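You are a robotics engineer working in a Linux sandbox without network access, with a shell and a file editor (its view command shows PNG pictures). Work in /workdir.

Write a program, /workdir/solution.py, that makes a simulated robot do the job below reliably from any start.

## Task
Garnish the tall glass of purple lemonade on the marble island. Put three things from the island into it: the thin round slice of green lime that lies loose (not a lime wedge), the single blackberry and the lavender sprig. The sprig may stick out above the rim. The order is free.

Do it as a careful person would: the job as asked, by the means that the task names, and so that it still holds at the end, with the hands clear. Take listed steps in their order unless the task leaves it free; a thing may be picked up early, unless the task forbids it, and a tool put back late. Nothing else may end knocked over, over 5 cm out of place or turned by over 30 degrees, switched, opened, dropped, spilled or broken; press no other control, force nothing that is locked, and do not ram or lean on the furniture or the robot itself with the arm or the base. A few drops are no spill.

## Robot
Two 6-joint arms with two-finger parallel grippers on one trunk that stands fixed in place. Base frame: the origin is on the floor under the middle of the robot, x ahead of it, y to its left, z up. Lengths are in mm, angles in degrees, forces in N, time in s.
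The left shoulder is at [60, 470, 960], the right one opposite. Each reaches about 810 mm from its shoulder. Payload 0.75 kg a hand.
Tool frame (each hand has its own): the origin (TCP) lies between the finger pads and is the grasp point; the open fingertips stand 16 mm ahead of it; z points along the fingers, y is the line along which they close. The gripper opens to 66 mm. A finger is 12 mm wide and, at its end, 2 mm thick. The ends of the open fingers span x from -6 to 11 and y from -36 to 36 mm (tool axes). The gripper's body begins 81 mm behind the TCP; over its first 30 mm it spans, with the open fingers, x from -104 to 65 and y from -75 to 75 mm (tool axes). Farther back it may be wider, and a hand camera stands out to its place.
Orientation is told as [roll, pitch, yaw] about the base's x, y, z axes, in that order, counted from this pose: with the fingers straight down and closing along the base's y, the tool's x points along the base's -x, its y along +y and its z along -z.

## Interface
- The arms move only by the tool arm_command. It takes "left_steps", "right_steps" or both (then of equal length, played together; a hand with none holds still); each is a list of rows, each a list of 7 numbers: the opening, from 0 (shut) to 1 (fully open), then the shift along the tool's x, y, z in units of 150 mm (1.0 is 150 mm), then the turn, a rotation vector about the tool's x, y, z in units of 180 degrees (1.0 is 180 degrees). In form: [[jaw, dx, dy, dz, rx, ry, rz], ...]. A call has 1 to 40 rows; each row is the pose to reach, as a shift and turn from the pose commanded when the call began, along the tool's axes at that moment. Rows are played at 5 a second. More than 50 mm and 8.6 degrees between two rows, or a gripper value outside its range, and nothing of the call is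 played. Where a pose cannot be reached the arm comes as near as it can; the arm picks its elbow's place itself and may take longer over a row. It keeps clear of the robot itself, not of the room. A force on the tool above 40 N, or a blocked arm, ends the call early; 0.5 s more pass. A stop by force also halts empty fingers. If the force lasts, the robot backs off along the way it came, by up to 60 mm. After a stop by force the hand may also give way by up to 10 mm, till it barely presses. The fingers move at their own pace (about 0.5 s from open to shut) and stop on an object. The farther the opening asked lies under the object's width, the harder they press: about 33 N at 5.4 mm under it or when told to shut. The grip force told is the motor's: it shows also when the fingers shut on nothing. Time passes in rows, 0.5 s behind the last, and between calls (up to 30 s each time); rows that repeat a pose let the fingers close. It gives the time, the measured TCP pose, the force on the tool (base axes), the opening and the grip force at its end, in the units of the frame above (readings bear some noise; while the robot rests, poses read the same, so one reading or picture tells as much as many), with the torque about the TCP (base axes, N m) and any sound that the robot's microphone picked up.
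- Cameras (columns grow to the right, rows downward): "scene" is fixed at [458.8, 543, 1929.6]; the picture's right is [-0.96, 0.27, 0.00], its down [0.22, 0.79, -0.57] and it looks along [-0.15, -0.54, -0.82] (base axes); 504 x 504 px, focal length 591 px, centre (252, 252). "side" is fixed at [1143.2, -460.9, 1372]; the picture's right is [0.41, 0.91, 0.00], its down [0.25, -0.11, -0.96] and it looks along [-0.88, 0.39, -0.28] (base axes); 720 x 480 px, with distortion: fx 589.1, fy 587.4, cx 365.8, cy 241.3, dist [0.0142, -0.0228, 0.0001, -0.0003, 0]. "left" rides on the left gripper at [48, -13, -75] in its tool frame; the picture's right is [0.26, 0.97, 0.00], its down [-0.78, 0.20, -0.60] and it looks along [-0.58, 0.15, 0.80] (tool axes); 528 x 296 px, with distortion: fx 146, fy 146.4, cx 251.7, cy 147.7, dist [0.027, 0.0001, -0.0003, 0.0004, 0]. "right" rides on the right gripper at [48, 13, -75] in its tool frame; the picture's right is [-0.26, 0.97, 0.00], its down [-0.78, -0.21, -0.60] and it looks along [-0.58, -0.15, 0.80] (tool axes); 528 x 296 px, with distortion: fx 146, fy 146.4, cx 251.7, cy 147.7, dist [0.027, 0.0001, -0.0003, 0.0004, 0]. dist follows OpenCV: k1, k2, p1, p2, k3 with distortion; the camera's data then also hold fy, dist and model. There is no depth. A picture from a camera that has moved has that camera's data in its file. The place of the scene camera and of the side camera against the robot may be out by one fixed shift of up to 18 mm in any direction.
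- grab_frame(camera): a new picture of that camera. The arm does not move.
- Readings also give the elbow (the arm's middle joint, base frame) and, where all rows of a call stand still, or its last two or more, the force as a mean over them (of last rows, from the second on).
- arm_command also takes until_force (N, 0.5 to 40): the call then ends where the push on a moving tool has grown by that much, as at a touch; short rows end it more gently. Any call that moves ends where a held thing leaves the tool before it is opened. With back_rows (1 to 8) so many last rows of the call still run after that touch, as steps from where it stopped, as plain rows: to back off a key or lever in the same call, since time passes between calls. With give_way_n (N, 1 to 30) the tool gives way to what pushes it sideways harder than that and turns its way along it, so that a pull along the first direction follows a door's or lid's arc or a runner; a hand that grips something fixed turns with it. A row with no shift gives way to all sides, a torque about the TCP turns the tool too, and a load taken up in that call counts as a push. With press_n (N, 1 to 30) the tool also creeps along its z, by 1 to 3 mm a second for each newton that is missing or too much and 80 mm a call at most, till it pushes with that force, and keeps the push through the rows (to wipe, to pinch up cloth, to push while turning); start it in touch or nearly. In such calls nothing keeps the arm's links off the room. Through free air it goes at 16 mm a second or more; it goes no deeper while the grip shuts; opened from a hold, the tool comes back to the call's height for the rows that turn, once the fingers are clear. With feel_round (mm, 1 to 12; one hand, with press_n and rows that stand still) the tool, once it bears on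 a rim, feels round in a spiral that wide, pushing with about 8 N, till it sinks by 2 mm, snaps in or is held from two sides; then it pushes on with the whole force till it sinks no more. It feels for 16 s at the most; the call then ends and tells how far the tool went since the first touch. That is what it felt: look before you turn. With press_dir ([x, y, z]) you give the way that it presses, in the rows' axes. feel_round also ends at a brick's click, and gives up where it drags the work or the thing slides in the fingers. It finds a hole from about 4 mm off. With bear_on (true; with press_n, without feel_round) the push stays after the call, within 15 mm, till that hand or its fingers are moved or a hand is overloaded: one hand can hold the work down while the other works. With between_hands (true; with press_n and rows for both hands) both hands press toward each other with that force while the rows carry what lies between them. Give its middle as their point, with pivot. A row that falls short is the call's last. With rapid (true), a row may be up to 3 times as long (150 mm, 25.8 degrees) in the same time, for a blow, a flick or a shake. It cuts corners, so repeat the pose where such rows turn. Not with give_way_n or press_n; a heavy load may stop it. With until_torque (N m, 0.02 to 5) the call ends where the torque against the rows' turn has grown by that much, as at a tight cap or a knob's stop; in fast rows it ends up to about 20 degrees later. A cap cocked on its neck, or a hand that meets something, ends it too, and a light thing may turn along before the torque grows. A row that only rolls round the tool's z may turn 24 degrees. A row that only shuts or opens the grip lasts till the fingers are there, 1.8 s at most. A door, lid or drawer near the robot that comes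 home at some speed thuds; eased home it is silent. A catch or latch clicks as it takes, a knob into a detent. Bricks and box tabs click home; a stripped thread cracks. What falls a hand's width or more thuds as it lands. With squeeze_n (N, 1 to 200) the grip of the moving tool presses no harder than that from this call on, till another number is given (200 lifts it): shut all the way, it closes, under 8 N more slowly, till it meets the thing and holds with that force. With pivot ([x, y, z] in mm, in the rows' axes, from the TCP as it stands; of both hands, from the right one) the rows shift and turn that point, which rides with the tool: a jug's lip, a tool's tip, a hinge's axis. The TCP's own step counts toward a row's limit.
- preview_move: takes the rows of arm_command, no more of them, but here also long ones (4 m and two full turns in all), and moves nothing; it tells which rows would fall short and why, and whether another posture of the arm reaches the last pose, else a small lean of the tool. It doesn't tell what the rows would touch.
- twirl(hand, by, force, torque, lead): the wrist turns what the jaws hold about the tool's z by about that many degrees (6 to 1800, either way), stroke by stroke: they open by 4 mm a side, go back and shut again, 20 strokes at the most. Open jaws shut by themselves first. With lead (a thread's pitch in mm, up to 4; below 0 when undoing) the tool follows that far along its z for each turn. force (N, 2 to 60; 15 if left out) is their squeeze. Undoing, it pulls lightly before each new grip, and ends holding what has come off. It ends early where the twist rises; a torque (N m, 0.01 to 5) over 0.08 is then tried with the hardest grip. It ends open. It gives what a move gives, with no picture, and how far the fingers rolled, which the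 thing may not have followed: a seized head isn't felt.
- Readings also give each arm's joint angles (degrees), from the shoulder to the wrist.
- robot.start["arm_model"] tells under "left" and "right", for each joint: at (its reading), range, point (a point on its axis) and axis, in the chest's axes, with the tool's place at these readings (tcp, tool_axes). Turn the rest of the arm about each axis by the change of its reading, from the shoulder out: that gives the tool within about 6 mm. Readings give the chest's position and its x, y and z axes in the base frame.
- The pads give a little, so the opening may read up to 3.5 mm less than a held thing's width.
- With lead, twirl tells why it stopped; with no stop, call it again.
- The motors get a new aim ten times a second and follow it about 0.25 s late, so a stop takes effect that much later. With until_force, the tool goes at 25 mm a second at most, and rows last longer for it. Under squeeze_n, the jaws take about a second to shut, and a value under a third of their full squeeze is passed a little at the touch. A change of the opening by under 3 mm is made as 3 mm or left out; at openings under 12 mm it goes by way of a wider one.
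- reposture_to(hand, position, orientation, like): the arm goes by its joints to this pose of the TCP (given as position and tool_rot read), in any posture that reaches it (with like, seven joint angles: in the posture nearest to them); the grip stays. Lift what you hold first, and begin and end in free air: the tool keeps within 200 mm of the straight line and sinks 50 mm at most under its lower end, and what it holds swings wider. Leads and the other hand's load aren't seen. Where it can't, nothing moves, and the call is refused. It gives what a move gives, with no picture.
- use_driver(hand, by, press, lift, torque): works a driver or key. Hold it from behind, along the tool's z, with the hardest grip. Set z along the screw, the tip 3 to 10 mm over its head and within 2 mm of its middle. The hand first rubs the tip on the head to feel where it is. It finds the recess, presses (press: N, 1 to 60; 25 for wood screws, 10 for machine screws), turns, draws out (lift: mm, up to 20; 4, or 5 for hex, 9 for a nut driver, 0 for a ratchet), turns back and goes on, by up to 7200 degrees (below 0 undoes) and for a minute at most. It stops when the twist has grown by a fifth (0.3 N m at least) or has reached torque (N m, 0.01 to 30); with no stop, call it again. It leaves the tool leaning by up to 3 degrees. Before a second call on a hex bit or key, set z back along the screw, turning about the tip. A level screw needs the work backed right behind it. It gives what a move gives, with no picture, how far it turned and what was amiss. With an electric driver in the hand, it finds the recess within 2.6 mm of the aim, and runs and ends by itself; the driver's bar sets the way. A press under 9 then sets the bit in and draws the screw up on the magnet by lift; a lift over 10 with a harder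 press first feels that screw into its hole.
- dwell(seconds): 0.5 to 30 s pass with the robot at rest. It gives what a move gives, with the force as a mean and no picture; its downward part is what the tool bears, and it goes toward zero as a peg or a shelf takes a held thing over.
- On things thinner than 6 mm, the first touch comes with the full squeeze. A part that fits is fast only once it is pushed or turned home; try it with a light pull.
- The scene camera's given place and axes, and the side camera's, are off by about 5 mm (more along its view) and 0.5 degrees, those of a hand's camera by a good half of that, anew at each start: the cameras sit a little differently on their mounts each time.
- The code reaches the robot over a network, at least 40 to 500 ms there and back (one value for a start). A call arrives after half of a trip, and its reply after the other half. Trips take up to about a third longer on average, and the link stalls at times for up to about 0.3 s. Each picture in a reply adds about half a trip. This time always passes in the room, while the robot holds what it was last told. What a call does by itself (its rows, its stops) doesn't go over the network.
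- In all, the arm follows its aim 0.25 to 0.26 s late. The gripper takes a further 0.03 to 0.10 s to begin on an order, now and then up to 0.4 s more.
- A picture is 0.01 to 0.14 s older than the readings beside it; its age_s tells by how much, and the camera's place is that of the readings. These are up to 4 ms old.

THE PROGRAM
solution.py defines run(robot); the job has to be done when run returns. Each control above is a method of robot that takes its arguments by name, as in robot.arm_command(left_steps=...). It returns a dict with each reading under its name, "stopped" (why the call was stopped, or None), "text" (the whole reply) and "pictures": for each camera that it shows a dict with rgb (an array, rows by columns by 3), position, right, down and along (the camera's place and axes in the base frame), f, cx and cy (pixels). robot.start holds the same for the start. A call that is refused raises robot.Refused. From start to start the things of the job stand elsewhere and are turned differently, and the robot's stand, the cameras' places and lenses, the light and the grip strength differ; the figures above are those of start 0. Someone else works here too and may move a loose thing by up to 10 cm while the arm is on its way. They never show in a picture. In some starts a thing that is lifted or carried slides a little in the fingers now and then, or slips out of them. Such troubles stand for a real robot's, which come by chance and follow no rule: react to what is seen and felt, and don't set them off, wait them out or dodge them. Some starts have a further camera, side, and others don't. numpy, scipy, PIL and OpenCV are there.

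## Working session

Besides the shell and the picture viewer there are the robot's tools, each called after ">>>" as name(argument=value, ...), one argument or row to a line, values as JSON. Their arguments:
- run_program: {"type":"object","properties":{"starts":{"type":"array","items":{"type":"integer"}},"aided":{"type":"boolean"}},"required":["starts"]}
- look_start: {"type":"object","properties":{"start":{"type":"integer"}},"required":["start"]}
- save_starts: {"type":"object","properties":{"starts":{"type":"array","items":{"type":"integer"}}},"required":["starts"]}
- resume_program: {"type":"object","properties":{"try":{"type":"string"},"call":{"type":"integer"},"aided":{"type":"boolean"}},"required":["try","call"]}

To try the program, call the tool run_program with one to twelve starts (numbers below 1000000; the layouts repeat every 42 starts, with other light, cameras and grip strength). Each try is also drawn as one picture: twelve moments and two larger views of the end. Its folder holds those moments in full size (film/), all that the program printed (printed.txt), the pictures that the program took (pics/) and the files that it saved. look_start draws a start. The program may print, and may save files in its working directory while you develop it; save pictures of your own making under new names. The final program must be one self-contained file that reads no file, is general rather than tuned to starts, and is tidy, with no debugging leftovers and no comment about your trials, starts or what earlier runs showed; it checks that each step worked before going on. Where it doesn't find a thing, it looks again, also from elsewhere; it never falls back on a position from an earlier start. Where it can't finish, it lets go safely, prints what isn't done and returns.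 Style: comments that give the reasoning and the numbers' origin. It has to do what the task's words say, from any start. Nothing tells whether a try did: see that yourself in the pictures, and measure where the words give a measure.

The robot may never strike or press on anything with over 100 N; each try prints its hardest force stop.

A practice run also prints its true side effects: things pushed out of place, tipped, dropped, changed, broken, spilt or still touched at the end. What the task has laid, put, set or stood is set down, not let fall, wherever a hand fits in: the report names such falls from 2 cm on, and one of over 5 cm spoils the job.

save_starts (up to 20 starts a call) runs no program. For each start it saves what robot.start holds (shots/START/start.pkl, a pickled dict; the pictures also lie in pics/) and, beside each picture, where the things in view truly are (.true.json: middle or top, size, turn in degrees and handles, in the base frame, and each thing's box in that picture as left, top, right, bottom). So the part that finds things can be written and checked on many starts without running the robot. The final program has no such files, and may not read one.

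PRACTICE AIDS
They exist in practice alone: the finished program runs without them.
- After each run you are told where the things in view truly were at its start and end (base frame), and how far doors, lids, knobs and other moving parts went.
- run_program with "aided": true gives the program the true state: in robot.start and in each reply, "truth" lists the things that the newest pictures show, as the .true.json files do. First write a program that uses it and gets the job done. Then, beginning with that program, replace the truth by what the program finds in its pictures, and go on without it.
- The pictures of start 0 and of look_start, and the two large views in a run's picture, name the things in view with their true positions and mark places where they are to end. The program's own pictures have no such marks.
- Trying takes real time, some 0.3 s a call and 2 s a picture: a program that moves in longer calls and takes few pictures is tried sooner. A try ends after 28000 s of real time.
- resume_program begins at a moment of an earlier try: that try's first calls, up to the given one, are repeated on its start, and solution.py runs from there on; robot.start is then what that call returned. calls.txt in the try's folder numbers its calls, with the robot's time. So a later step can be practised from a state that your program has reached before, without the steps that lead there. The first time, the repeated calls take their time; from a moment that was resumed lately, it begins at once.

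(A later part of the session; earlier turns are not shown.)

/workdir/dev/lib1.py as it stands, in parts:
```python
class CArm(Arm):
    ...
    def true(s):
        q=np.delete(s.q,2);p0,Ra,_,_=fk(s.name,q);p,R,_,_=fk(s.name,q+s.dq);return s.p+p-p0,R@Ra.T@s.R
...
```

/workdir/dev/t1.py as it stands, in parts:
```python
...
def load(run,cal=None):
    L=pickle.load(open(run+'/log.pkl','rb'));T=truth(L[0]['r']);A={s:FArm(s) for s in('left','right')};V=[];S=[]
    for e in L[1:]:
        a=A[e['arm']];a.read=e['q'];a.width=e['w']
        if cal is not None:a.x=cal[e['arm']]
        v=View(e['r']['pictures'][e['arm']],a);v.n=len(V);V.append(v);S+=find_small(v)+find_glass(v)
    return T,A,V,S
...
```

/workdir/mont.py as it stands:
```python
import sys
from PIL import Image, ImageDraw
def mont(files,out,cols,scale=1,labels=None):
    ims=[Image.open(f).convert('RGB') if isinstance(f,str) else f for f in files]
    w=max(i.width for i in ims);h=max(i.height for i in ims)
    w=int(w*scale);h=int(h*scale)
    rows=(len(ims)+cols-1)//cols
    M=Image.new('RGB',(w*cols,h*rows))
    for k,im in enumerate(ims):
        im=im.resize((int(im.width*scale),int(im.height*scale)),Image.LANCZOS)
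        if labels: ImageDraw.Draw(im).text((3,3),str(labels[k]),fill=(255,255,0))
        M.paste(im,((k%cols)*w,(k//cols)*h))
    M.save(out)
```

```bash
cd /workdir; head -c 28000 src/p4.py
```

```text
# ---------------------------------------------------------------------------------------------
# The job
# ---------------------------------------------------------------------------------------------

# Where the left hand surveys from (TCP; heading, pitch, roll); the right hand mirrors it. Between
# them the poses show all of the island's front several times, turn every joint widely, so that its
# offset shows, and keep the hand 20 mm or more above the tallest things there.
SURVEY = [((370, 400, 1170), (10, -10, -40)), ((450, 200, 1230), (10, -10, -40)),
          ((260, 300, 1140), (50, -20, -20)), ((370, 100, 1150), (50, -20, -20)),
          ((260, 100, 1200), (-10, 40, -20)), ((340, 140, 1160), (0, 20, 0)),
          ((450, 260, 1150), (-100, -20, 10)), ((290, 420, 1180), (-110, -20, 30))]
NAMES = {'berry': 'the blackberry', 'lime': 'the lime slice', 'sprig': 'the lavender sprig', 'glass': 'the glass'}
# The opening on the way down leaves 9 mm or more on each side of the thing.
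OPENING = {'berry': 44., 'lime': 58., 'sprig': 36.}
# What the opening reads on each thing: its width, less up to 3.5 mm for the pads.
HELD_WIDTH = {'berry': (15., 25.), 'lime': (33., 41.), 'sprig': (5., 16.)}
# How far below the thing's point the fingertips go. For the thin slice that is onto the marble.
GRIP_DEPTH = {'berry': 7., 'lime': 4.5, 'sprig': 8.}
# Soft food dents from 7 N on and a ripe berry bursts sooner; the squeeze is passed a little at the
# touch. Each thing weighs about 0.1 N or less.
SQUEEZE = {'berry': 2., 'lime': 4., 'sprig': 4.}
# The middle of the fingertips lies this far along the tool's x.
TIP_MIDDLE = 3.5
# A thing is given up after so many failed steps.
PATIENCE = 8


class Load:
    """A thing in a hand: the pose it was taken at, and where it is in the tool frame."""

    def __init__(self, kind, source, middle, tip=None):
        self.kind, self.source, self.middle, self.tip = kind, source, middle, tip

    @property
    def stem_base(self):
        return self.middle + [np.sign(self.tip[X]) * HEAD / 2, 0, 0]

    @property
    def shape(self):
        if self.tip is None:
            return np.array([[*self.middle, 20 if self.kind == 'lime' else 12]])
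        # The leaves stand 15 mm off the stem, and its tip is not known better than that.
        return np.c_[np.linspace(self.middle, self.tip, 7), np.linspace(10, 22, 7)]


def lowest_fingertip(axes, width):
    """The height of the fingertips' lowest corner over the TCP."""
    corners = np.array([(x, y, 16) for x in (-2, 9) for y in (-width / 2 - 1, width / 2 + 1)])
    return (axes[..., Z, :] @ corners.T).min(-1)


def grip_point(kind, centre, axes, width):
    """The TCP that has the thing's centre midway between the fingertips, at the right depth."""
    floor = centre[Z] - GRIP_DEPTH[kind]
    if centre[Z] > TABLE:
        floor = max(floor, TABLE + .5)
    height = floor - lowest_fingertip(axes, width)
    along = (centre[Z] - height - TIP_MIDDLE * axes[..., Z, X]) / axes[..., Z, Z]
    return centre - TIP_MIDDLE * axes[..., X] - along[..., None] * axes[..., Z]


def strain(q):
    """How awkward postures are, in mm of clearance: near a joint's end, or with a twisted wrist."""
    room = np.minimum(q - LOWEST, HIGHEST - q).min(-1)
    return np.maximum(15 - room, 0) + .02 * np.abs(q[..., 3]) + .01 * np.abs(q[..., 5])


class Job:
    def __init__(self, robot):
        self.world = World(robot)
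        self.dice = np.random.default_rng(0)
        self.last_seen, self.tried = {}, []
        self.worker, self.released = None, False

    # ----- Moving -----

    def travel(self, arm, goal):
        """Go to joint angles by the best of many routes: the straight one, and detours by two
        points that are mostly lifted off it."""
        start, count = arm.q, 100
        if np.abs(goal - start).max() < .5:
            return
        clock = time.time()  #D
        # Where an end lies nearer to something than 20 mm, the route cannot do better.
        needed = min(20, *self.world.clearance(arm, np.array([start, goal]))) - 3
        for spread in (1, 2, 3):
            share = np.abs([0, 1] - .5 * self.dice.random((count, 2)) ** 2)
            p, axes, _ = forward(arm.side, start + share[..., None] * (goal - start))
            detour = self.dice.normal((0, 0, 70), (40, 40, 50), (count, 2, 3)) * self.dice.random((count, 1, 1))
            vias = inverse(arm.side, p + spread * detour, axes)
            vias = np.concatenate([[np.linspace(start, goal, 4)[1:3]], vias[reachable(vias).all(1)]])
            stops = np.concatenate([np.tile(start, (len(vias), 1, 1)), vias, np.tile(goal, (len(vias), 1, 1))], 1)
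            paths = np.concatenate([np.linspace(stops[:, k], stops[:, k + 1], 14, axis=1) for k in range(3)], 1)
            gaps = self.world.clearance(arm, paths)
            p = forward(arm.side, paths)[0]
            steps = norm(np.diff(p, axis=1)) + 2 * np.abs(np.diff(paths, axis=1)).max(-1)
            # A mm of the way counts for more where it runs close to something, and where a thing that
            # slipped would miss the island, whose edge lies 130 mm before the glass.
            risk = (np.maximum(40 - gaps, 0) / 10) ** 2
            if arm.load:
                risk += np.maximum(self.world.island[X] - 90 - p[..., X], 0) / 10
            cost = np.where(gaps.min(1) > needed, (steps * (1 + risk[:, 1:])).sum(1), np.inf)
            if np.isfinite(cost.min()):
                dbg('   route', cost.argmin(), 'gap', gaps[cost.argmin()].min().round(), 'need', round(needed), 'ok', np.isfinite(cost).sum(), 'spread', spread, round(time.time() - clock, 1))  #D
                return arm.swing(*stops[cost.argmin(), 1:])
        raise Setback(f'the {arm.side} arm has no free route')

    def settle(self, arm, p, axes, step):
        """Go straight to a pose, and again while friction leaves the TCP over 2 mm off it."""
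        for _ in range(3):
            arm.line(p, axes, step)
            if norm(arm.pose[0] - p) < 2:
                break

    # ----- Looking -----

    def face(self, arm, kind, point, earlier=(), distance=140):
        """Point a hand at a place from a free side, unlike the earlier headings; gives the heading.
        The camera then sees the place just over the fingertips."""
        pitches = (0, 10, 20, 30, 40)
        if kind == 'glass':
            # From this flat and this far, the picture holds the glass's foot and a sprig above its rim.
            point, distance, pitches = np.r_[point[:2], 1015], 195, (45, 50, 55)
        heading, pitch = combinations(np.arange(-180, 180, 10), pitches)
        axes = aim(heading, pitch)
        q = inverse(arm.side, point - distance * axes[..., Z], axes)
        heading, axes, q = (a[reachable(q)] for a in (heading, axes, q))
        if not len(q):
            raise Setback(f'the {arm.side} hand cannot look at {NAMES[kind]}')
        gap = self.world.clearance(arm, q, FULL_OPENING)
        score = np.minimum(gap, 45) - 3 * strain(q)
        if earlier:
            score += np.abs((heading[:, None] - earlier + 180) % 360 - 180).min(1).clip(0, 65)
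        if kind != 'glass':
            camera = point + axes @ [48, 0, -75 - distance]
            score -= 100 * (self.world.glass_gap(np.linspace(point, camera, 15)).min(0) < 15)
        k = np.where(gap > 15, score, -np.inf).argmax()
        if gap[k] <= 15:
            raise Setback(f'the {arm.side} hand has no room to look at {NAMES[kind]}')
        self.travel(arm, q[k])
        if arm.jaw < 1:
            arm.grip(FULL_OPENING)
        return heading[k]

    def free_arm(self, point):
        """The empty hand that is nearest to a place."""
        return min((a for a in self.world.arms if not a.load), key=lambda a: norm(point - SHOULDER[a.side]))

    def spot(self, arm, track):
        """Take a picture; gives its sighting of the track, if that is a good one. If it shows the
        thing well at another place instead, the thing has been moved, and the track is dropped."""
        view = self.world.look(arm)
        good = [s for s in self.world.sightings if s.view is view and s.kind == track.kind and s.quality > .45]
        for sighting in good:
            if sighting in track.sightings:
                return sighting
        if any(s.quality > .7 and s.miss(track.point) < 130 for s in good):
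            track.there = False
        return None

    def inspect(self, track, arm=None):
        """Whether the thing is really there. Glare may hide it, so up to three sides are tried.
        The sprig has to show from two, as it takes two to tell how its head lies."""
        arm, headings, wanted = arm or self.free_arm(track.point), [], 1 + (track.kind == 'sprig')
        while track.there and len(headings) < 3:
            headings.append(self.face(arm, track.kind, track.point, headings))
            wanted -= self.spot(arm, track) is not None
            if not wanted:
                return True
        track.there = False
        return False

    def survey(self, first=False):
        for arm in self.world.arms:
            if arm.load:
                continue
            for position, angles in SURVEY:
                q = inverse('left', np.array(position, float), aim(*angles))
                if first:
                    arm.swing(q)
                    self.world.collect(self.world.picture(arm))
                elif self.world.clearance(arm, q) > 10:
                    self.travel(arm, q)
                    self.world.look(arm)
            if first:
                arm.swing(PARKED)
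            else:
                self.travel(arm, PARKED)
        if first:
            self.world.calibrate()

    def search(self, kind):
        """Look for a thing where it was last known to be, and failing that all over the island."""
        if kind in self.last_seen:
            point, headings = self.last_seen[kind], []
            arm = self.free_arm(point)
            for _ in range(3):
                headings.append(self.face(arm, kind, point, headings, distance=200))
                self.world.look(arm)
                if self.world.best(kind):
                    return
        for arm in self.world.arms:
            if not arm.load:
                self.travel(arm, PARKED)
        self.survey()

    def locate(self, kind, arm=None):
        """The track of a thing that has just been seen from close by."""
        for _ in range(5):
            if self.world.best(kind) is None:
                self.search(kind)
            track = self.world.best(kind)
            if track is None:
                break
            if track.weight > 1:
                self.last_seen[kind] = track.point
            if self.inspect(track, arm):
                self.last_seen[kind] = track.point
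                return track
        raise Setback(f'{NAMES[kind]} is not to be seen')

    def lie_of_sprig(self, track):
        """The direction from the flower head toward the stem, and the stem's tip from the head."""
        nearest = sorted(track.sightings, key=lambda s: norm(s.view.place - track.point) / s.quality)[:5]
        # The head lies in one plane of sight for each view; where these leave it open, it lies level.
        planes = np.array([s.quality * s.view.axes @ s.plane for s in nearest] + [.15 * UP])
        axis = np.linalg.svd(planes)[2][-1]
        witnesses = []
        for view in (s.view for s in nearest):
            greener = cv2.morphologyEx(greenness(view), cv2.MORPH_TOPHAT, np.ones((15, 15), np.uint8))
            witnesses.append((view, greener - np.median(greener), np.zeros(3), np.eye(3)))
        ways = [(way, *trace_stem(witnesses, track.point + way * HEAD / 2, way)) for way in (axis, -axis)]
        way, tip, support = max(ways, key=lambda w: w[2].mean())
        dbg('   lie', track.point, way * 100, tip, [(w[2] * 100).round() for w in ways])  #D
        if support.mean() < .15:
            track.there = False
            raise Setback('the flower head has no stem')
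        return way, tip - track.point

    # ----- Picking up -----

    def choose_grip(self, kind, centre, toward_stem=None):
        """The arm and the tool axes that leave the most room round the hand, all the way down."""
        if toward_stem is None:
            heading, pitch = combinations(np.arange(-180, 180, 10), np.arange(-30, 46, 7.5))
            axes, awkward = aim(heading, pitch), .15 * np.abs(pitch - 7.5)
        else:
            # The fingers close across the head, with the stem to either side of the tool. A roll about
            # the head lifts one finger off the marble, so it is the last resort.
            side, off, pitch, roll = combinations((0, 180), (-10, 0, 10), (-20, -10, 0, 10, 20), np.arange(-28, 29, 7))
            slope = np.degrees(np.arcsin(toward_stem[Z])) * np.where(side, -1, 1)
            axes = aim(bearing(toward_stem) + side + off, pitch + slope, roll)
            awkward = .3 * np.abs(off) + .2 * np.abs(pitch) + .4 * np.abs(roll)
        # A way of gripping that has failed, perhaps for glare in the picture, is not the first choice again.
        for earlier in self.tried:
            awkward = awkward + 8 * (np.einsum('nij,ij->n', axes, earlier) > 2.9)
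        approach = grip_point(kind, centre, axes, OPENING[kind]) - np.array([0, 30, 60])[:, None, None] * axes[..., Z]
        options = []
        for arm in self.world.arms:
            q = inverse(arm.side, approach, axes)
            usable = np.nonzero(reachable(q).all(0) & (np.ptp(q, axis=0).max(-1) < 45))[0]
            if not len(usable):
                continue
            q = q[:, usable]
            room = self.world.clearance(arm, q, OPENING[kind], kind).min(0)
            firm = self.world.clearance(arm, q, OPENING[kind], kind, crockery=False).min(0)
            score = np.minimum(room, 25) - awkward[usable] - strain(q).max(0)
            options += [(s, arm, axes[k], r) for s, k, r in zip(score, usable, firm) if r > 4]
        if not options:
            raise Setback(f'no hand has room to grip {NAMES[kind]}')
        score, arm, axes, room = max(options, key=lambda option: option[0])
        dbg('   grip', arm.side, 'score', round(score, 1), 'room', round(room, 1), 'z', axes[:, Z] * 100, 'x', axes[:, X] * 100)  #D
        self.tried.append(axes)
        return arm, axes

    def close(self, arm, kind):
        """Shut gently till the opening stays. Fingertips that bear on the marble stall so light a
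        squeeze, so the arm first takes its weight off them, and eases up while they stay too wide."""
        arm.relax()
        if kind == 'berry':
            # Fingers that are sent to just under its 21 mm slow down before they touch it.
            arm.grip(19, 5, squeeze_n=SQUEEZE[kind])
        height, last = arm.pose[0][Z], np.inf
        for _ in range(16):
            arm.grip(0, 4, squeeze_n=SQUEEZE[kind])
            if last - arm.width < .4:
                if arm.width <= HELD_WIDTH[kind][1] or arm.pose[0][Z] > height + 3:
                    break
                arm.nudge(2.5 * UP)
            last = arm.width

    def pick(self, kind):
        world = self.world
        track = self.locate(kind)
        toward_stem, to_tip = self.lie_of_sprig(track) if kind == 'sprig' else (None, None)
        # The flower head is thickest toward its base.
        offset = 6 * toward_stem if kind == 'sprig' else 0
        centre = track.point
        arm, axes = self.choose_grip(kind, centre + offset, toward_stem)
        self.worker, width = arm, OPENING[kind]
        self.travel(world.other(arm), PARKED)
        arm.grip(width)
        self.travel(arm, inverse(arm.side, grip_point(kind, centre + offset, axes, width) - 60 * axes[:, Z], axes))
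        # The last picture is taken from so near that what is left of the arm's errors does not matter.
        seen = False
        for back in (22, 8):
            sighting = self.spot(arm, track)
            if not track.there:
                raise Setback(f'{NAMES[kind]} has been moved')
            if sighting:
                centre, seen = sighting.at_height(track.point[Z]), True
            self.show(arm, kind, f'seen {centre} track {track.point}')  #D
            if seen or back > 10:
                arm.line(grip_point(kind, centre + offset, axes, width) - back * axes[:, Z], axes, 10)
        if not seen:
            raise Setback(f'{NAMES[kind]} does not show between the fingers')
        self.settle(arm, grip_point(kind, centre + offset, axes, width), axes, 3)
        if abs(axes[Z, Y]) > .1:
            # With the hand rolled, the upper finger only gets low enough once the two are closer.
            width = HELD_WIDTH[kind][1] + 4
            arm.grip(width, 5, squeeze_n=SQUEEZE[kind])
            self.settle(arm, grip_point(kind, centre + offset, axes, width), axes, 3)
        self.show(arm, kind, 'down')  #D
        world.forget(kind)
        least, most = HELD_WIDTH[kind]
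        self.close(arm, kind)
        self.show(arm, kind, 'shut')  #D
        if not least <= arm.width <= most:
            raise Setback(f'the fingers shut to {arm.width:.0f} mm, which is not {NAMES[kind]}')
        p, axes = arm.pose
        middle = (centre - p) @ axes * [1, 0, 1]
        arm.load = Load(kind, (p, axes), middle, None if to_tip is None else middle + to_tip @ axes)

    # ----- Putting into the glass -----

    def check_grip(self, arm):
        if arm.width < HELD_WIDTH[arm.load.kind][0] / 2:
            raise Setback(f'{NAMES[arm.load.kind]} has slipped out')

    def withdraw(self, arm):
        """Back off along the fingers from the marble, or straight up out of the glass."""
        p, axes = arm.pose
        if p[Z] < TABLE + 50:
            arm.line(p - 60 * axes[:, Z], step=8)
        elif self.world.glass_gap(p) < 45 and p[Z] < RIM + 25 and axes[Z, Z] < -.4:
            arm.line(p + (RIM + 45 - p[Z]) * UP, step=8)

    def check_glass(self, watcher, track):
        if not self.spot(watcher, track):
            raise Setback('the glass does not show where it stood')

    def release_pose(self, arm):
        """The pose that has the thing over the lemonade's middle, with the fingertips just inside the
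        rim, and the opening that lets it go. The hand is as upright as the arm's reach allows."""
        load = arm.load
        # The fingers round the slice leave 7 mm to the wall; round the berry they fit deeper.
        depth, width = (5, arm.width + 7) if load.kind == 'lime' else (10, arm.width + 10)
        off, pitch = combinations(np.arange(-30, 31, 10), np.arange(10, 56, 5))
        axes = aim(bearing(self.world.glass - SHOULDER[arm.side]) + off, pitch)
        # It is the fingers that are centred, as they come nearer to the wall than the thing does.
        p = self.world.glass - axes @ [TIP_MIDDLE, 0, 12]
        p[:, Z] = RIM - depth - lowest_fingertip(axes, width)
        q = inverse(arm.side, np.array([p, p + 45 * UP]), axes)
        usable = np.nonzero(reachable(q).all(0))[0]
        if not len(usable):
            raise Setback('the glass is out of reach')
        room = self.world.clearance(arm, q[0, usable], width, loaded=False)
        k = (3 * np.minimum(room, 10) - .1 * pitch[usable] - strain(q[:, usable]).max(0)).argmax()
        dbg('   release pitch', pitch[usable[k]], 'off', off[usable[k]], 'room', room[k].round(1))  #D
        if room[k] < 3:
            raise Setback('the fingers have no room in the glass')
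        return p[usable[k]], axes[usable[k]], width

    def lower_fruit(self, arm, watcher, glass):
        p, axes, _ = self.release_pose(arm)
        self.travel(arm, inverse(arm.side, p + 45 * UP, axes))
        self.check_glass(watcher, glass)
        p, axes, width = self.release_pose(arm)
        self.settle(arm, p + 16 * UP, axes, 8)
        self.check_grip(arm)
        arm.line(p, axes, 4)
        self.show(arm, arm.load.kind, 'release')  #D
        self.let_go(arm, width)
        self.withdraw(arm)

    def let_go(self, arm, width):
        self.check_grip(arm)
        arm.grip(width, 6)
        arm.load, self.released = None, True

    def insertion(self, arm):
        """The tool axes that stand the stem upright over the glass, the TCP at which its tip is level
        with the rim, and the way down. It leans only as much as the arm's reach asks for."""
        load, glass = arm.load, self.world.glass
        off, lean = combinations(np.arange(-50, 51, 5), (0, 4, 8, 12, 16))
        radial = bearing(glass - SHOULDER[arm.side])
        down = aim(radial, lean)[..., Z]
        axes = frame(down, turn(Z, radial + off)[..., X]) @ frame(load.tip - load.stem_base, UP).T
        # A leaning stem enters on the near side, so that its tip stays off the far wall.
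        p = np.r_[glass[:2], RIM] - 35 * down * [1, 1, 0] - axes @ load.tip
        q = inverse(arm.side, p + np.array([-50, 0, 55, 112])[:, None, None] * down, axes)
        usable = np.nonzero(reachable(q).all(0) & (np.abs(np.diff(q, axis=0)).max((0, 2)) < 45))[0]
        if not len(usable):
            raise Setback('the sprig cannot be stood over the glass')
        q = q[:, usable]
        room = self.world.clearance(arm, q, OPENING['sprig'], loaded=False).min(0)
        k = (np.minimum(room, 20) - .5 * lean[usable] - strain(q).max(0) - .05 * norm(q[0] - arm.q)).argmax()
        dbg('   insertion lean', lean[usable[k]], 'off', off[usable[k]], 'room', room[k].round(1), q[0, k], q[-1, k])  #D
        if room[k] < 6:
            raise Setback('the hand has no room beside the glass')
        return p[usable[k]], axes[usable[k]], down[usable[k]]

    def measure_sprig(self, arm, watcher, glass):
        """Find the stem's tip in the hand: the head rolls and slides in so light a grip, and the
        hand's own camera sees only the top of the stem. The watcher looks from two sides. Each time
        the sprig is moved 40 mm across its picture, so that what is greener than before is sprig."""
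        witnesses, headings = [], []
        home = arm.pose[0] + 20 * unit(SHOULDER[arm.side] - arm.pose[0]) * [1, 1, 0]
        for _ in range(2):
            headings.append(self.face(watcher, 'glass', glass.point, headings))
            first, (p, axes) = self.world.look(watcher), arm.pose
            across = turn(Z, headings[-1])[:, Y]
            arm.line(p + np.copysign(40, (home - p) @ across) * across, step=14)
            second = self.world.picture(watcher)
            change = greenness(first) - greenness(second)
            witnesses += [(first, change, p, axes), (second, -change, *arm.pose)]
        self.check_grip(arm)
        for view, *_ in witnesses:
            view.correct()
        load = arm.load
        tip, support = trace_stem(witnesses, load.stem_base, load.tip - load.stem_base)
        dbg('   tip', load.tip, '->', tip, (support * 100).round(), headings)  #D
        if min(support[:2].max(), support[2:].max()) < .2:
            raise Setback('the stem does not show from both sides')
        load.tip = tip

    def lower_sprig(self, arm, watcher, glass):
        p, axes, down = self.insertion(arm)
        self.travel(arm, inverse(arm.side, p - 50 * down, axes))
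        self.measure_sprig(arm, watcher, glass)
        self.show(arm, 'sprig', 'measured')  #D
        p, axes, down = self.insertion(arm)
        self.travel(arm, inverse(arm.side, p - 50 * down, axes))
        self.check_glass(watcher, glass)
        self.settle(arm, p - 15 * down, axes, 10)
        self.show(arm, 'sprig', 'entry')  #D
        # At 112 mm the tip is just over the fruit at the bottom, and the hand still clear of the rim.
        for depth in (30, 112):
            arm.line(p + depth * down, axes, 6)
            self.show(arm, 'sprig', f'in {depth}')  #D
            self.world.picture(watcher)  #D
        self.let_go(arm, OPENING['sprig'])
        arm.line(arm.pose[0] - 90 * axes[:, Z], step=10)
        self.world.sprig_in_glass = True

    def deliver(self, arm):
        watcher = self.world.other(arm)
        self.withdraw(arm)
        self.check_grip(arm)
        self.show(arm, arm.load.kind, 'lifted')  #D
        glass = self.locate('glass', watcher)
        (self.lower_sprig if arm.load.kind == 'sprig' else self.lower_fruit)(arm, watcher, glass)

    # ----- Checking -----

    def shows_in_glass(self, view, kind):
        """Whether the slice floats on the lemonade, or the flower head stands over the rim (the sprig
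        is 55 mm longer than the glass is deep). Either covers over 100 pixels when in full view."""
        _, purple, blue, green, _ = tints(view.colour())
        if kind == 'lime':
            colour, radius, heights = green > .1, 30, (SURFACE - 15, SURFACE + 5)
        else:
            colour, radius, heights = (blue > .1) & (blue > purple), 60, (RIM + 15, RIM + 70)
        ring = np.r_[self.world.glass[:2], 0] + radius * turn(Z, np.arange(0, 360, 30))[..., X]
        region = np.zeros_like(view.free)
        outline = view.pixels(np.concatenate([ring + z * UP for z in heights]))
        cv2.fillConvexPoly(region, cv2.convexHull(outline.astype(np.int32)), 1)
        dbg('   shows', kind, (colour & (region * view.free > 0)).sum())  #D
        return (colour & (region * view.free > 0)).sum() >= 20

    def is_in_glass(self, kind):
        """Look at the glass and round it from both sides. The berry sinks out of sight in the dark
        lemonade, so it counts as in if it was let go over the mouth and does not lie on the marble."""
        shows = kind == 'berry'
        for arm in (self.world.other(self.worker), self.worker):
            self.face(arm, 'glass', self.world.glass)
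            shows |= self.shows_in_glass(self.world.look(arm), kind)
        while (stray := self.world.best(kind)) is not None:
            if self.inspect(stray):
                return False
        return shows

    def recover(self):
        """After a failed step: see whether the hand still holds its thing, and get it clear."""
        arm = self.worker
        if arm is None:
            return
        if arm.load:
            arm.grip(0, 8)
            width = arm.width
            arm.grip(0, 4)
            if 1.5 < width < arm.width + .5:
                return
            # It has fallen, either into the glass or onto the marble under the hand.
            p = arm.pose[0]
            self.released = norm((p - self.world.glass)[:2]) < 45
            self.last_seen[arm.load.kind] = np.r_[p[:2], TABLE + 10]
            arm.load = None
        if arm.pose[0][Z] < TABLE + 50:
            arm.grip(max(arm.width + 10, 30), 4)
        self.withdraw(arm)

    def put_back(self, arm):
        p, axes = arm.load.source
        self.withdraw(arm)
        self.travel(arm, inverse(arm.side, p - 60 * axes[:, Z], axes))
        arm.line(p + 2 * UP, axes, 5)
        arm.grip(OPENING[arm.load.kind], 5)
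        arm.load = None
        self.withdraw(arm)

    def garnish(self, kind):
        """Put one thing into the glass; gives whether that worked."""
        self.worker, self.released, self.tried = None, False, []
        troubled, failures = False, 0
        while failures < PATIENCE:
            try:
                if troubled:
                    self.recover()
                    troubled = False
                if self.released:
                    if self.is_in_glass(kind):
                        return True
                    self.released = self.world.sprig_in_glass = False
                    raise Setback(f'{NAMES[kind]} is not in the glass')
                if self.worker is None or not self.worker.load:
                    self.pick(kind)
                self.deliver(self.worker)
            except (Setback, self.world.robot.Refused) as trouble:
                print(f'Trying again: {trouble}.')
                dbg('SETBACK', trouble)  #D
                troubled, failures = True, failures + 1
        return False

    def show(self, arm, kind, tag):  #D
        T = truth(arm.reply)  #D
        if NAME[kind] in T:  #D
            p, axes = arm.pose; t = T[NAME[kind]]
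```

```bash
cd /workdir; tail -c +27900 src/p4.py; cat src/build.py src/ed.py; cat dev/show.py
```

```text
ruth(arm.reply)  #D
        if NAME[kind] in T:  #D
            p, axes = arm.pose; t = T[NAME[kind]]; c = np.array(t['centre'], float); g = np.array(T[NAME['glass']]['centre'])  #D
            dbg('  >', kind, tag, 'tcp', p, 'true', c, t.get('yaw'), t.get('tilt'), 'in hand', (c - p) @ axes, 'to glass', (c - g)[:2], 'glass err', (self.world.glass - g)[:2])  #D


def attempt(step, *arguments, robot):
    """Run a step that the job can do without; a failure is only reported."""
    try:
        step(*arguments)
    except (Setback, robot.Refused) as trouble:
        print(f'Could not {step.__name__.replace("_", " ")}: {trouble}.')


def run(robot):
    try: run_(robot)  #D
    finally: pickle.dump(LOG, open('log.pkl', 'wb'))  #D
def run_(robot):  #D
    job, missing = Job(robot), []
    LOG.append(dict(r=robot.start))  #D
    attempt(job.survey, True, robot=robot)
    dbg('CAL', job.world.rms, [a.errors for a in job.world.arms], [(t.kind, round(t.weight, 1), t.point) for t in job.world.tracks])  #D
    dbg('TRUE', [(k, truth(robot.start)[n]['centre']) for k, n in NAME.items() if n in truth(robot.start)])  #D
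    # The berry goes first, so that it cannot come to lie on the slice, and the sprig last, as it
    # stands in the way of the fingers.
    for kind in ('berry', 'lime', 'sprig'):
        dbg('=====', kind)  #D
        if not job.garnish(kind):
            missing.append(NAMES[kind])
            attempt(job.recover, robot=robot)
            if job.worker and job.worker.load:
                attempt(job.put_back, job.worker, robot=robot)
    for arm in job.world.arms:
        attempt(job.travel, arm, PARKED, robot=robot)
    dbg('END', [(k, t['centre'], t.get('tilt')) for k, t in truth(arm.reply).items() if k in NAME.values()], [a.errors for a in job.world.arms], arm.reply['t'])  #D
    print('Not in the glass: ' + ', '.join(missing) + '.' if missing else 'All three things are in the glass.')
import sys,re
s=''.join(open(f'/workdir/src/p{k}.py').read() for k in (1,2,3,4))
open('/workdir/src/dev_solution.py','w').write(s)
if 'final' in sys.argv:
    s=''.join(l for l in s.splitlines(True) if not l.rstrip().endswith('#D'))
    s=re.sub(r'\n{4,}','\n\n\n',s)
open('/workdir/solution.py','w').write(s)
compile(s,'solution.py','exec');print(len(s.splitlines()),'lines')
def rep(f,a,b):
    p='/workdir/src/'+f;s=open(p).read()
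    assert s.count(a)==1,(s.count(a),a)
    open(p,'w').write(s.replace(a,b))
import sys,pickle;sys.path.insert(0,'/workdir')
from mont import mont
from PIL import Image
import glob
run=glob.glob('/workdir/runs/'+sys.argv[1]+'*')[0];L=pickle.load(open(run+'/log.pkl','rb'))
idx=[int(a) for a in sys.argv[4:]]
mont([Image.fromarray(L[i]['r']['pictures'][L[i]['arm']]['rgb']) for i in idx],'/workdir/m1.png',int(sys.argv[2]),float(sys.argv[3]),[f"{i} {L[i]['arm']}" for i in idx])
```

```bash
cd /workdir; ls runs/016_start0 runs/016_start0/film | head -50; grep -v '^   route\|^   pic' runs/016_start0/dbg.txt | cut -c1-220 | sed -n 19,90p
```

```text
runs/016_start0:
calls.txt
dbg.txt
film
film.png
log.pkl
pics
printed.txt
solution.py

runs/016_start0/film:
00_0s.png
01_43s.png
02_83s.png
03_119s.png
04_175s.png
05_248s.png
06_311s.png
07_445s.png
08_627s.png
09_777s.png
10_911s.png
11_1022s.png
CAL 0.31989164324293845 [array([-0.9, -0. ,  0.1,  2.4, -0.2,  1.3,  0.5, -0.9,  0.2, -0.1, -0.1, -0.1]), array([-0.6,  0. , -0.1,  1.9,  0.3,  0.4, -0.6,  0.5, -0.2, -0.1,  0.1,  0. ])] [('glass', np.float64(8.3), array
TRUE [('berry', [472.0, 249.0, 927.0]), ('lime', [439.0, 64.0, 919.0]), ('sprig', [354.0, -389.0, 898.0]), ('glass', [446.0, -22.0, 994.0])]
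===== berry
   left to [ 470.5  247.6 1065.5] err [ 0.4  0.4 -2.5] q [ 28.  23.  57.  -0. 100.  -1.] w 66.0 F [-16.7, 11.1, -8.6] t 77.7
   grip left score 23.7 room 72.0 z [ 24.3  -8.9 -96.6] x [-90.8  33.  -25.9]
   right to [ 260.7 -470.  1174. ] err [-0.1 -0.3  0.5] q [ -0. -35. 100.  -0. 100.  -0.] w 66.0 F [-6.6, 0.2, -7.0] t 79.6
   grip 44.0 -> 44.0 0.1 [ 472.1  247.9 1062.9]
   left to [456.8 253.  994.1] err [ 0.9 -1.2 -8. ] q [30. 10. 92. -3. 64. 11.] w 44.0 F [15.1, -6.7, 3.3] t 83.2
  > berry seen [470.9 248.8 925.4] track [470.6 248.3 925.4] tcp [457.7 252.  986. ] true [472. 249. 927.] -45.0 0 in hand [ 0.1  1.9 60.7] to glass [ 26. 271.] glass err [0.  0.4]
   left to [466.3 250.5 957.5] err [-0.5 -0.  -1.8] q [30. 13. 95. -3. 58. 10.] w 44.0 F [0.4, -2.2, 6.4] t 84.9
  > berry seen [471.  249.1 925.5] track [470.6 248.6 925.5] tcp [465.7 250.6 955.6] true [472. 249. 927.] -45.0 0 in hand [ 1.2  0.6 29.3] to glass [ 26. 271.] glass err [-0.   0.5]
   left to [469.8 249.6 944. ] err [-0.3 -0.1  0.3] q [29. 14. 95. -3. 56. 11.] w 44.0 F [2.1, -1.7, 6.6] t 86.3
   left to [471.7 248.9 936.2] err [-1.1 -0.2 -1. ] q [29. 15. 96. -3. 55. 11.] w 44.0 F [0.8, -2.8, 6.5] t 87.7
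  > berry down tcp [470.6 248.6 935.2] true [472. 249. 927.] -45.0 0 in hand [1.  0.8 8.2] to glass [ 26. 271.] glass err [-0.   0.5]
STOP t: 92.0
left_position: [470.2, 247.6, 936.3]
left_tool_rot: [2.4, -15.2, -23.5]
left_ft_force: [-4.0, 1.5, -1.6]
left_mean force: [-1.31, 1.02, -0.2]
left_ft_torque: [-0.1, -0.31, -0.06]
left_grip_width: 18.8
left_grasp_force: 0.1
left_joint angles: [30.2, 14.9, 0.0, 95.7, -5.0, 54.8, 9.4]
left_elbow: [176.9, 402.1, 1235.0]
right_position: [261.8, -474.6, 1175.8]
right_tool_rot: [-2.1, -15.7, 0.8]
right_ft_force: [-0.2, 0.7, 0.2]
right_mean force: [-3.72, -0.06, -2.71]
right_ft_torque: [0.06, -0.16, 0.04]
right_grip_width: 66.0
right_grasp_force: 0.1
right_joint angles: [0.6, -35.0, 0.0, 99.8,
SETBACK the left arm stopped (stopped in row 5 (left hand): the held thing left the tool; the commanded pose is now the measured one)
   grip 30 -> 29.7 0.0 [469.1 249.2 931.9]
   left to [455.  254.4 990. ] err [-0.3 -1.7 -3.1] q [30. 10. 93. -3. 64. 11.] w 29.8 F [0.3, 0.4, -8.0] t 96.7
   left to [ 440.7  265.3 1122.4] err [ 0.6 -0.  -1.5] q [28.  9. 68.  0. 93. -2.] w 29.8 F [-14.2, 7.3, -11.2] t 99.5
   grip 66.0 -> 65.8 0.2 [ 441.7  265.6 1120.8]
   left to [ 470.5  248.3 1065.5] err [-0.3 -0.6 -0.9] q [ 29.  23.  57.  -0. 100.  -2.] w 65.8 F [-18.4, 11.0, -10.6] t 103.0
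   grip left score 23.3 room 72.1 z [ 25.9   0.  -96.6] x [-96.6   0.  -25.9]
   grip 44.0 -> 43.8 0.1 [ 470.8  247.8 1064.4]
   left to [456.2 248.1 994.2] err [-1.5  0.2 -1.1] q [33. 11. 90. -9. 67. 35.] w 43.8 F [14.7, -8.9, 2.6] t 108.3
  > berry seen [470.8 248.3 925.5] track [470.9 248.2 925.5] tcp [454.6 248.3 993.1] true [472. 248. 927.] -45.0 0 in hand [ 0.1 -0.4 68.3] to glass [ 26. 270.] glass err [0.  0.5]
   left to [465.9 248.3 957.5] err [-0.1  0.7  0.1] q [32. 14. 93. -9. 61. 36.] w 43.8 F [1.0, -2.1, 5.4] t 110.2
  > berry seen [471.5 248.3 925.6] track [470.9 248.2 925.6] tcp [465.7 249.  957.5] true [472. 248. 927.] -45.0 0 in hand [ 1.8 -1.2 31.1] to glass [ 26. 270.] glass err [-0.   0.5]
   left to [470.1 248.3 944.1] err [-0.1 -1.1 -0.1] q [32. 16. 93. -9. 59. 36.] w 43.8 F [1.2, -2.6, 5.7] t 111.6
   left to [472.2 248.3 936.4] err [ 0.  -0.1 -0.4] q [32. 16. 94. -9. 58. 35.] w 43.8 F [1.7, -3.0, 6.0] t 113.0
  > berry down tcp [472.2 248.2 936. ] true [472. 248. 927.] -45.0 0 in hand [ 2.5 -0.2  8.6] to glass [ 26. 270.] glass err [-0.   0.5]
   grip 19 -> 19.9 0.0 [471.9 248.  936.2]
   grip 0 -> 14.7 2.3 [471.9 248.  936.2]
   grip 0 -> 14.7 2.3 [471.9 248.  936.2]
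  > berry shut tcp [471.9 248.  936.2] true [472. 249. 927.] -45.0 0 in hand [2.3 1.  8.9] to glass [ 26. 271.] glass err [-0.   0.5]
SETBACK the fingers shut to 15 mm, which is not the blackberry
   grip 30 -> 29.7 0.2 [471.9 248.  936.2]
   left to [456.4 248.3 994.2] err [ 0.4 -0.8 -1.5] q [33. 11. 90. -9. 67. 35.] w 29.7 F [0.7, 0.2, -8.9] t 123.9
   left to [ 440.9  265.5 1122.4] err [-0.7 -0.6  0.3] q [28.  9. 67. -0. 94. -2.] w 29.7 F [-0.8, 0.3, -9.7] t 126.8
   grip 66.0 -> 65.7 0.1 [ 440.3  265.4 1124.1]
   left to [ 471.1  248.4 1065.5] err [ 0.1  0.5 -0.9] q [ 28.  23.  58.  -0. 100.  -2.] w 65.7 F [-18.3, 11.6, -9.8] t 130.6
   grip left score 23.0 room 72.1 z [ 24.3   8.9 -96.6] x [-90.8 -33.  -25.9]
   grip 44.0 -> 43.7 0.1 [ 471.3  248.8 1065.9]
   left to [457.4 243.2 994.2] err [ 1.  -0.2 -1.5] q [ 35.  14.  85. -13.  72.  58.] w 43.7 F [14.3, -9.6, 3.2] t 136.8
  > berry seen [471.1 249.1 925.7] track [471.  248.7 925.7] tcp [458.4 243.  992.6] true [472. 249. 927.] -45.0 0 in hand [ 2.5  0.8 67.2] to glass [ 26. 271.] glass err [-0.1  0.5]
   left to [466.4 247.4 957.8] err [ 0.   1.2 -1.6] q [ 34.  16.  89. -13.  66.  59.] w 43.7 F [1.3, -2.0, 6.7] t 138.6
  > berry seen [471.1 248.9 925.8] track [471.  248.7 925.8] tcp [466.5 248.6 956.1] true [472. 249. 927.] -45.0 0 in hand [ 2.3 -1.6 29.5] to glass [ 26. 271.] glass err [-0.1  0.6]
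   left to [469.8 248.5 944.3] err [ 0.3  0.7 -0.2] q [ 33.  17.  90. -13.  64.  58.] w 43.7 F [2.0, -2.2, 5.7] t 140.1
   left to [471.7 249.2 936.6] err [-0.   0.8 -0.3] q [ 33.  18.  91. -13.  63.  59.] w 43.7 F [1.5, -2.7, 5.0] t 141.5
  > berry down tcp [471.7 249.9 936.3] true [472. 249. 927.] -45.0 0 in hand [ 2.4 -1.   8.9] to glass [ 26. 271.] glass err [-0.1  0.6]
   grip 19 -> 19.7 0.1 [471.7 249.9 936.3]
   grip 0 -> 16.3 2.1 [471.7 249.9 936.3]
   grip 0 -> 16.3 1.8 [472.1 249.7 936.8]
  > berry shut tcp [472.1 249.7 936.8] true [472. 250. 927.] -42.0 0 in hand [2.5 0.4 9.5] to glass [ 26. 272.] glass err [-0.1  0.6]
   left to [457.6 244.5 994.8] err [-1.  -1.7  1.3] q [ 35.  14.  85. -12.  73.  58.] w 16.3 F [1.1, 1.0, -7.5] t 150.6
  > berry lifted tcp [456.6 242.8 996.1] true [456. 243. 987.] -42.0 1 in hand [2.8 0.5 8.7] to glass [ 10. 265.] glass err [-0.1  0.6]
```

```bash
cd /workdir; for r in runs/015* runs/016*; do echo == $r; awk '/===== berry/,/===== lime/' $r/dbg.txt | grep 'grip [0-9]\|berry shut\|berry lifted\|berry release\|SETBACK' | cut -c1-170 | head -14; done; python3 - <<'E'
import json,glob
f=sorted(glob.glob('/workdir/shots/0/pics/*.true.json'))
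d=json.load(open(f[0]))
for t in (d if isinstance(d,list) else d.get('things',d)):
    if any(k in t['name'] for k in ('berry','lime slice','lavender','cocktail')): print(t)
E
```

```text
== runs/015_start23
== runs/016_start0
   grip 44.0 -> 44.0 0.1 [ 472.1  247.9 1062.9]
SETBACK the left arm stopped (stopped in row 5 (left hand): the held thing left the tool; the commanded pose is now the measured one)
   grip 30 -> 29.7 0.0 [469.1 249.2 931.9]
   grip 66.0 -> 65.8 0.2 [ 441.7  265.6 1120.8]
   grip 44.0 -> 43.8 0.1 [ 470.8  247.8 1064.4]
   grip 19 -> 19.9 0.0 [471.9 248.  936.2]
   grip 0 -> 14.7 2.3 [471.9 248.  936.2]
   grip 0 -> 14.7 2.3 [471.9 248.  936.2]
  > berry shut tcp [471.9 248.  936.2] true [472. 249. 927.] -45.0 0 in hand [2.3 1.  8.9] to glass [ 26. 271.] glass err [-0.   0.5]
SETBACK the fingers shut to 15 mm, which is not the blackberry
   grip 30 -> 29.7 0.2 [471.9 248.  936.2]
   grip 66.0 -> 65.7 0.1 [ 440.3  265.4 1124.1]
   grip 44.0 -> 43.7 0.1 [ 471.3  248.8 1065.9]
   grip 19 -> 19.7 0.1 [471.7 249.9 936.3]
== runs/016_start22
   grip 44.0 -> 44.0 0.3 [ 427.1   88.3 1054.5]
   grip 19 -> 19.6 1.4 [458.6  61.1 933.1]
   grip 0 -> 19.6 1.5 [458.6  61.1 933.1]
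   grip 0 -> 19.6 1.8 [458.9  60.8 933.7]
  > berry shut tcp [458.9  60.8 933.7] true [459.  50. 927.] -4.0 0 in hand [ 5.5 -3.7 10.9] to glass [-37.  72.] glass err [-4.2  2.6]
  > berry lifted tcp [469.9  88.3 966.6] true [470.  77. 960.] 0.0 3 in hand [ 6.1 -4.  10.8] to glass [-26.  99.] glass err [-4.2  2.6]
SETBACK the fingers have no room in the glass
   grip 0 -> 19.6 1.7 [470.1  88.  971.2]
   grip 0 -> 19.6 1.5 [470.3  87.9 971.7]
  > berry lifted tcp [470.3  87.9 971.7] true [472.  78. 965.] 0.0 2 in hand [ 4.4 -5.  10.1] to glass [-24. 100.] glass err [-4.9  1.6]
SETBACK the fingers have no room in the glass
   grip 0 -> 19.6 1.0 [470.1  87.6 973.7]
   grip 0 -> 19.6 0.9 [470.1  87.6 973.7]
  > berry lifted tcp [470.1  87.6 973.7] true [472.  78. 967.] 0.0 2 in hand [ 4.1 -5.1  9.9] to glass [-24. 100.] glass err [-5.1  1.3]
== runs/016_start3
   grip 44.0 -> 44.1 0.1 [ 438.5  207.7 1062.4]
   grip 19 -> 19.3 1.0 [439.  208.4 935.2]
   grip 0 -> 19.3 0.9 [439.  208.4 935.2]
   grip 0 -> 19.3 1.2 [439.  208.4 935.2]
  > berry shut tcp [439.  208.4 935.2] true [432. 210. 927.] -163.0 0 in hand [ 8.2 -1.   7.1] to glass [-64. 132.] glass err [ 3.9 -1.8]
  > berry lifted tcp [431.6 210.  989.8] true [424. 212. 982.] -164.0 1 in hand [ 8.7 -0.8  6.8] to glass [-72. 134.] glass err [ 3.9 -1.8]
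  > berry release tcp [ 498.3   78.3 1080.9] true [ 494.   78. 1074.] 178.0 22 in hand [ 6.1 -3.   4.5] to glass [-2.  0.] glass err [ 4.3 -2.2]
   grip 29.3 -> 29.4 0.0 [ 497.9   77.2 1080.6]
   grip 66.0 -> 65.9 0.1 [ 393.3  165.8 1160. ]
== runs/016_start31
   grip 44.0 -> 43.9 0.0 [ 477.4  380.3 1063.6]
   grip 19 -> 19.5 1.6 [475.7 386.5 935.4]
   grip 0 -> 19.5 1.2 [476.3 386.4 936. ]
   grip 0 -> 19.5 1.3 [476.  386.8 936. ]
  > berry shut tcp [476.  386.8 936. ] true [475. 385. 928.] 150.0 0 in hand [ 3.6 -1.4  7.3] to glass [ 29. 307.] glass err [-3.7  2.3]
  > berry lifted tcp [462.5 379.9 993.2] true [461. 378. 984.] 149.0 0 in hand [ 4.4 -1.3  8.3] to glass [ 15. 300.] glass err [-3.7  2.3]
  > berry release tcp [ 440.4   79.1 1079.7] true [ 442.   81. 1072.] 84.0 5 in hand [2.8 2.4 7.1] to glass [-4.  3.] glass err [-5.9 -0.9]
   grip 29.5 -> 29.5 0.1 [ 439.8   79.2 1079.9]
   grip 66.0 -> 65.5 0.1 [ 348.3  185.6 1159.2]
== runs/016_start5
   grip 44.0 -> 44.0 0.0 [ 403.   333.1 1062.5]
   grip 19 -> 19.5 1.2 [406.7 333.2 934.7]
   grip 0 -> 17.1 2.2 [406.4 333.7 934.8]
   grip 0 -> 17.1 2.5 [406.9 333.4 935.3]
  > berry shut tcp [406.9 333.4 935.3] true [403. 334. 927.] 121.0 0 in hand [5.1 2.5 7.2] to glass [  7. 306.] glass err [ 1.1 -0.4]
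  > berry lifted tcp [392.6 327.9 992. ] true [389. 328. 984.] 121.0 1 in hand [5.  1.9 6.9] to glass [ -7. 300.] glass err [ 1.1 -0.4]
  > berry release tcp [ 394.1   27.8 1078.6] true [ 392.   26. 1071.] 38.0 10 in hand [ 3.  -2.7  7. ] to glass [-4. -2.] glass err [ 0.5 -0.4]
   grip 27.1 -> 27.0 0.0 [ 394.8   28.4 1078.6]
   grip 66.0 -> 65.9 0.2 [ 302.9  136.5 1159.8]
== runs/016_start7
   grip 44.0 -> 43.9 0.1 [ 428.5  339.7 1061.1]
   grip 19 -> 19.5 2.2 [429.  338.1 932.7]
   grip 0 -> 19.5 1.5 [429.  338.1 932.7]
   grip 0 -> 19.5 1.7 [429.  338.1 932.7]
  > berry shut tcp [429.  338.1 932.7] true [428. 340. 927.] -15.0 0 in hand [ 1.9 -0.9  5.7] to glass [-18. 312.] glass err [-0.7 -0. ]
  > berry lifted tcp [430.4 338.4 990.2] true [429. 341. 984.] -15.0 1 in hand [ 2.6 -1.3  6.3] to glass [-17. 313.] glass err [-0.7 -0. ]
  > berry release tcp [ 443.3   29.5 1079.8] true [ 444.   29. 1074.] 29.0 30 in hand [2.2 0.1 5.5] to glass [-2.  1.] glass err [-0.7 -0.4]
   grip 29.5 -> 29.5 0.0 [ 443.8   30.  1079.8]
   grip 66.0 -> 65.5 0.0 [ 354.3  135.1 1159.3]
{'name': 'lime slice', 'centre': [439.0, 64.0, 919.0], 'size': [40.0, 39.0, 8.0], 'yaw': 21.0, 'tilt': 0, 'foot_top_z': [915.0, 923.0], 'box': [30, 68, 62, 90]}
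{'name': 'tall cocktail glass', 'centre': [446.0, -22.0, 994.0], 'size': [80.0, 80.0, 158.0], 'yaw': 90.0, 'tilt': 0, 'foot_top_z': [915.0, 1073.0], 'box': [-32, 46, 20, 98]}
{'name': 'blackberry', 'centre': [472.0, 249.0, 927.0], 'size': [21.0, 21.0, 24.0], 'yaw': -45.0, 'tilt': 0, 'foot_top_z': [915.0, 939.0]}
{'name': 'lavender sprig', 'centre': [354.0, -389.0, 898.0], 'size': [205.0, 33.0, 39.0], 'yaw': -113.0, 'tilt': 33, 'foot_top_z': [868.0, 928.0]}awk: fatal: cannot open file `runs/015_start23/dbg.txt' for reading: No such file or directory
```

```bash
cd /workdir; awk '/===== lime/,/===== sprig/' runs/016_start0/dbg.txt | cut -c1-200 | head -60; grep -n "" runs/016_start0/calls.txt | sed -n 45,70p | cut -c1-160
```

```text
===== lime
   route 13 gap 45.0 need 17 ok 69 spread 1 0.2
   left to [ 422.9   82.8 1057.8] err [ 0.7 -0.3  0.1] q [47. 30. 47.  1. 92. -4.] w 65.6 F [-16.3, 18.0, -10.3] t 177.6
   pic 32 left [('lime', 0.81, [438.0, 64.0])]
   grip left score 17.7 room 31.6 z [ -0.  -50.  -86.6] x [ -0.  -86.6  50. ]
   route 74 gap 98.0 need 17 ok 97 spread 1 0.3
   right to [ 260.7 -470.  1174. ] err [-2.8 -2.1 -0.5] q [ -1. -36. 100.   0. 100.  -0.] w 66.0 F [6.9, 1.7, 7.6] t 183.1
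   grip 58.0 -> 58.6 0.0 [ 424.2   82.9 1058.2]
   route 70 gap 35.0 need 17 ok 63 spread 1 0.2
   left to [438.5 104.3 982.3] err [2.2 0.1 4. ] q [ 35.  22.  79.  27.  62. 116.] w 58.6 F [16.0, -11.4, 2.2] t 191.6
   pic 33 left [('lime', 0.88, [439.0, 63.0])]
  > lime seen [438.9  63.4 919.9] track [438.9  63.9 919.9] tcp [440.9 104.6 986.2] true [439.  64. 919.] 21.0 0 in hand [ 1.2  3.2 78.5] to glass [-7. 86.] glass err [0.2 0.6]
   left to [438.9  84.5 949.4] err [ 0.5 -0.1  0.5] q [ 37.  26.  80.  28.  58. 115.] w 58.6 F [-11.1, 11.0, -0.2] t 193.7
   pic 34 left [('lime', 0.89, [439.0, 64.0])]
  > lime seen [438.9  64.2 919.9] track [438.8  63.9 919.9] tcp [439.3  84.3 950. ] true [439.  64. 919.] 21.0 0 in hand [ 1.9  0.3 37. ] to glass [-7. 86.] glass err [0.2 0.7]
   left to [438.9  78.2 937.3] err [-1.1  0.   0.1] q [ 38.  27.  80.  28.  57. 115.] w 58.6 F [1.7, 0.0, 5.3] t 195.2
   left to [438.9  74.2 930.4] err [ 1.7 -0.1  0.6] q [ 38.  28.  79.  29.  56. 115.] w 58.6 F [-12.4, 11.8, 0.4] t 196.6
  > lime down tcp [440.6  74.1 931. ] true [439.  64. 919.] 21.0 0 in hand [ 2.7  1.6 15.5] to glass [-7. 86.] glass err [0.2 0.7]
   grip 0 -> 36.9 4.2 [440.4  74.  932. ]
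   grip 0 -> 36.9 5.0 [440.7  73.7 932.6]
  > lime shut tcp [440.7  73.7 932.6] true [439.  60. 920.] 13.0 0 in hand [ 5.5  1.7 17.8] to glass [-7. 82.] glass err [0.2 0.7]
   left to [440.6 104.  984.4] err [1.  0.  0.8] q [ 35.  22.  79.  27.  63. 116.] w 36.9 F [1.9, -2.2, -6.3] t 204.4
  > lime lifted tcp [441.6 104.  985.2] true [440.  90. 972.] 12.0 1 in hand [ 5.5  1.7 18.4] to glass [ -6. 112.] glass err [0.2 0.7]
   route 0 gap 99.0 need 17 ok 93 spread 1 0.3
   right to [ 357.5 -127.  1152.9] err [ 0.1  0.6 -0.1] q [49. -9. 93.  1. 50. -2.] w 66.0 F [-8.1, -8.2, -5.1] t 209.5
   pic 35 right [('lime', 0.69, [484.0, 168.0]), ('glass', 0.57, [446.0, -21.0])]
   release pitch 40.0 off 0.0 room 4.4
   route 41 gap 26.0 need 17 ok 2 spread 1 0.1
STOP t: 217.1
left_position: [465.5, 13.1, 1132.7]
left_tool_rot: [-12.4, -34.3, -30.9]
left_ft_force: [12.2, -11.5, 9.2]
left_ft_torque: [0.22, 0.17, -0.04]
left_grip_width: 10.9
left_grasp_force: 0.0
left_joint angles: [47.5, 34.2, 0.0, 32.3, 2.8, 77.4, 13.1]
left_elbow: [207.0, 308.9, 1175.0]
right_position: [358.6, -125.4, 1154.3]
right_tool_rot: [-2.8, -45.4, 52.7]
right_ft_force: [0.0, -1.0, -2.1]
right_ft_torque: [0.23, -0.1, 0.0]
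right_grip_width: 66.0
right_grasp_force: 0.0
right_joint angles: [49.3, -8.4, 0.0, 92.8, -0.4, 50.2, -2.2]
right_elbow: [70.1, -458.9, 1265.1]
left joints allow a
SETBACK the left arm stopped (stopped in row 28 (left hand): the held thing left the tool; the commanded pose is now the measured one)
   grip 0 -> 0.0 13.4 [ 467.    15.3 1134.5]
   grip 0 -> 0.0 12.9 [ 467.    15.3 1134.5]
   pic 36 right [('glass', 0.53, [446.0, -21.0])]
   shows lime 0
   route 0 gap 43.0 need 17 ok 57 spread 1 0.1
   left to [ 357.5   84.4 1152.9] err [-0.8  2.6  4.7] q [53. -3. 86. -3. 51.  4.] w 0.0 F [10.5, -12.1, 8.1] t 224.6
   grip 66.0 -> 65.7 0.0 [ 355.9   87.  1157.7]
   pic 37 left [('glass', 0.86, [446.0, -25.0])]
   shows lime 0
   route 85 gap 63.0 need 17 ok 94 spread 1 0.2
   left to [ 465.6  183.5 1057.9] err [0.4 0.9 1.5] q [35. 21. 61.  1. 88. -5.] w 65.7 F [-16.8, 10.7, -9.3] t 229.4
   pic 38 left []
   route 0 gap 64.0 need 17 ok 64 spread 1 0.1
45:45 86.3 s arm_command
46:46 87.7 s arm_command
47:47 88.7 s arm_command
48:48 92.0 s arm_command
49:49 92.8 s reposture_to
50:50 94.3 s arm_command
51:51 96.7 s arm_command
52:52 99.5 s arm_command
53:53 100.9 s arm_command
54:54 101.0 s grab_frame
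55:55 103.0 s arm_command
56:56 103.0 s grab_frame
57:57 105.7 s arm_command
58:58 108.3 s arm_command
59:59 108.4 s grab_frame
60:60 110.2 s arm_command
61:61 110.3 s grab_frame
62:62 111.6 s arm_command
63:63 113.0 s arm_command
64:64 114.0 s arm_command
65:65 116.8 s arm_command
66:66 118.6 s arm_command
67:67 120.0 s arm_command
68:68 121.5 s arm_command
69:69 123.9 s arm_command
70:70 126.8 s arm_command
```

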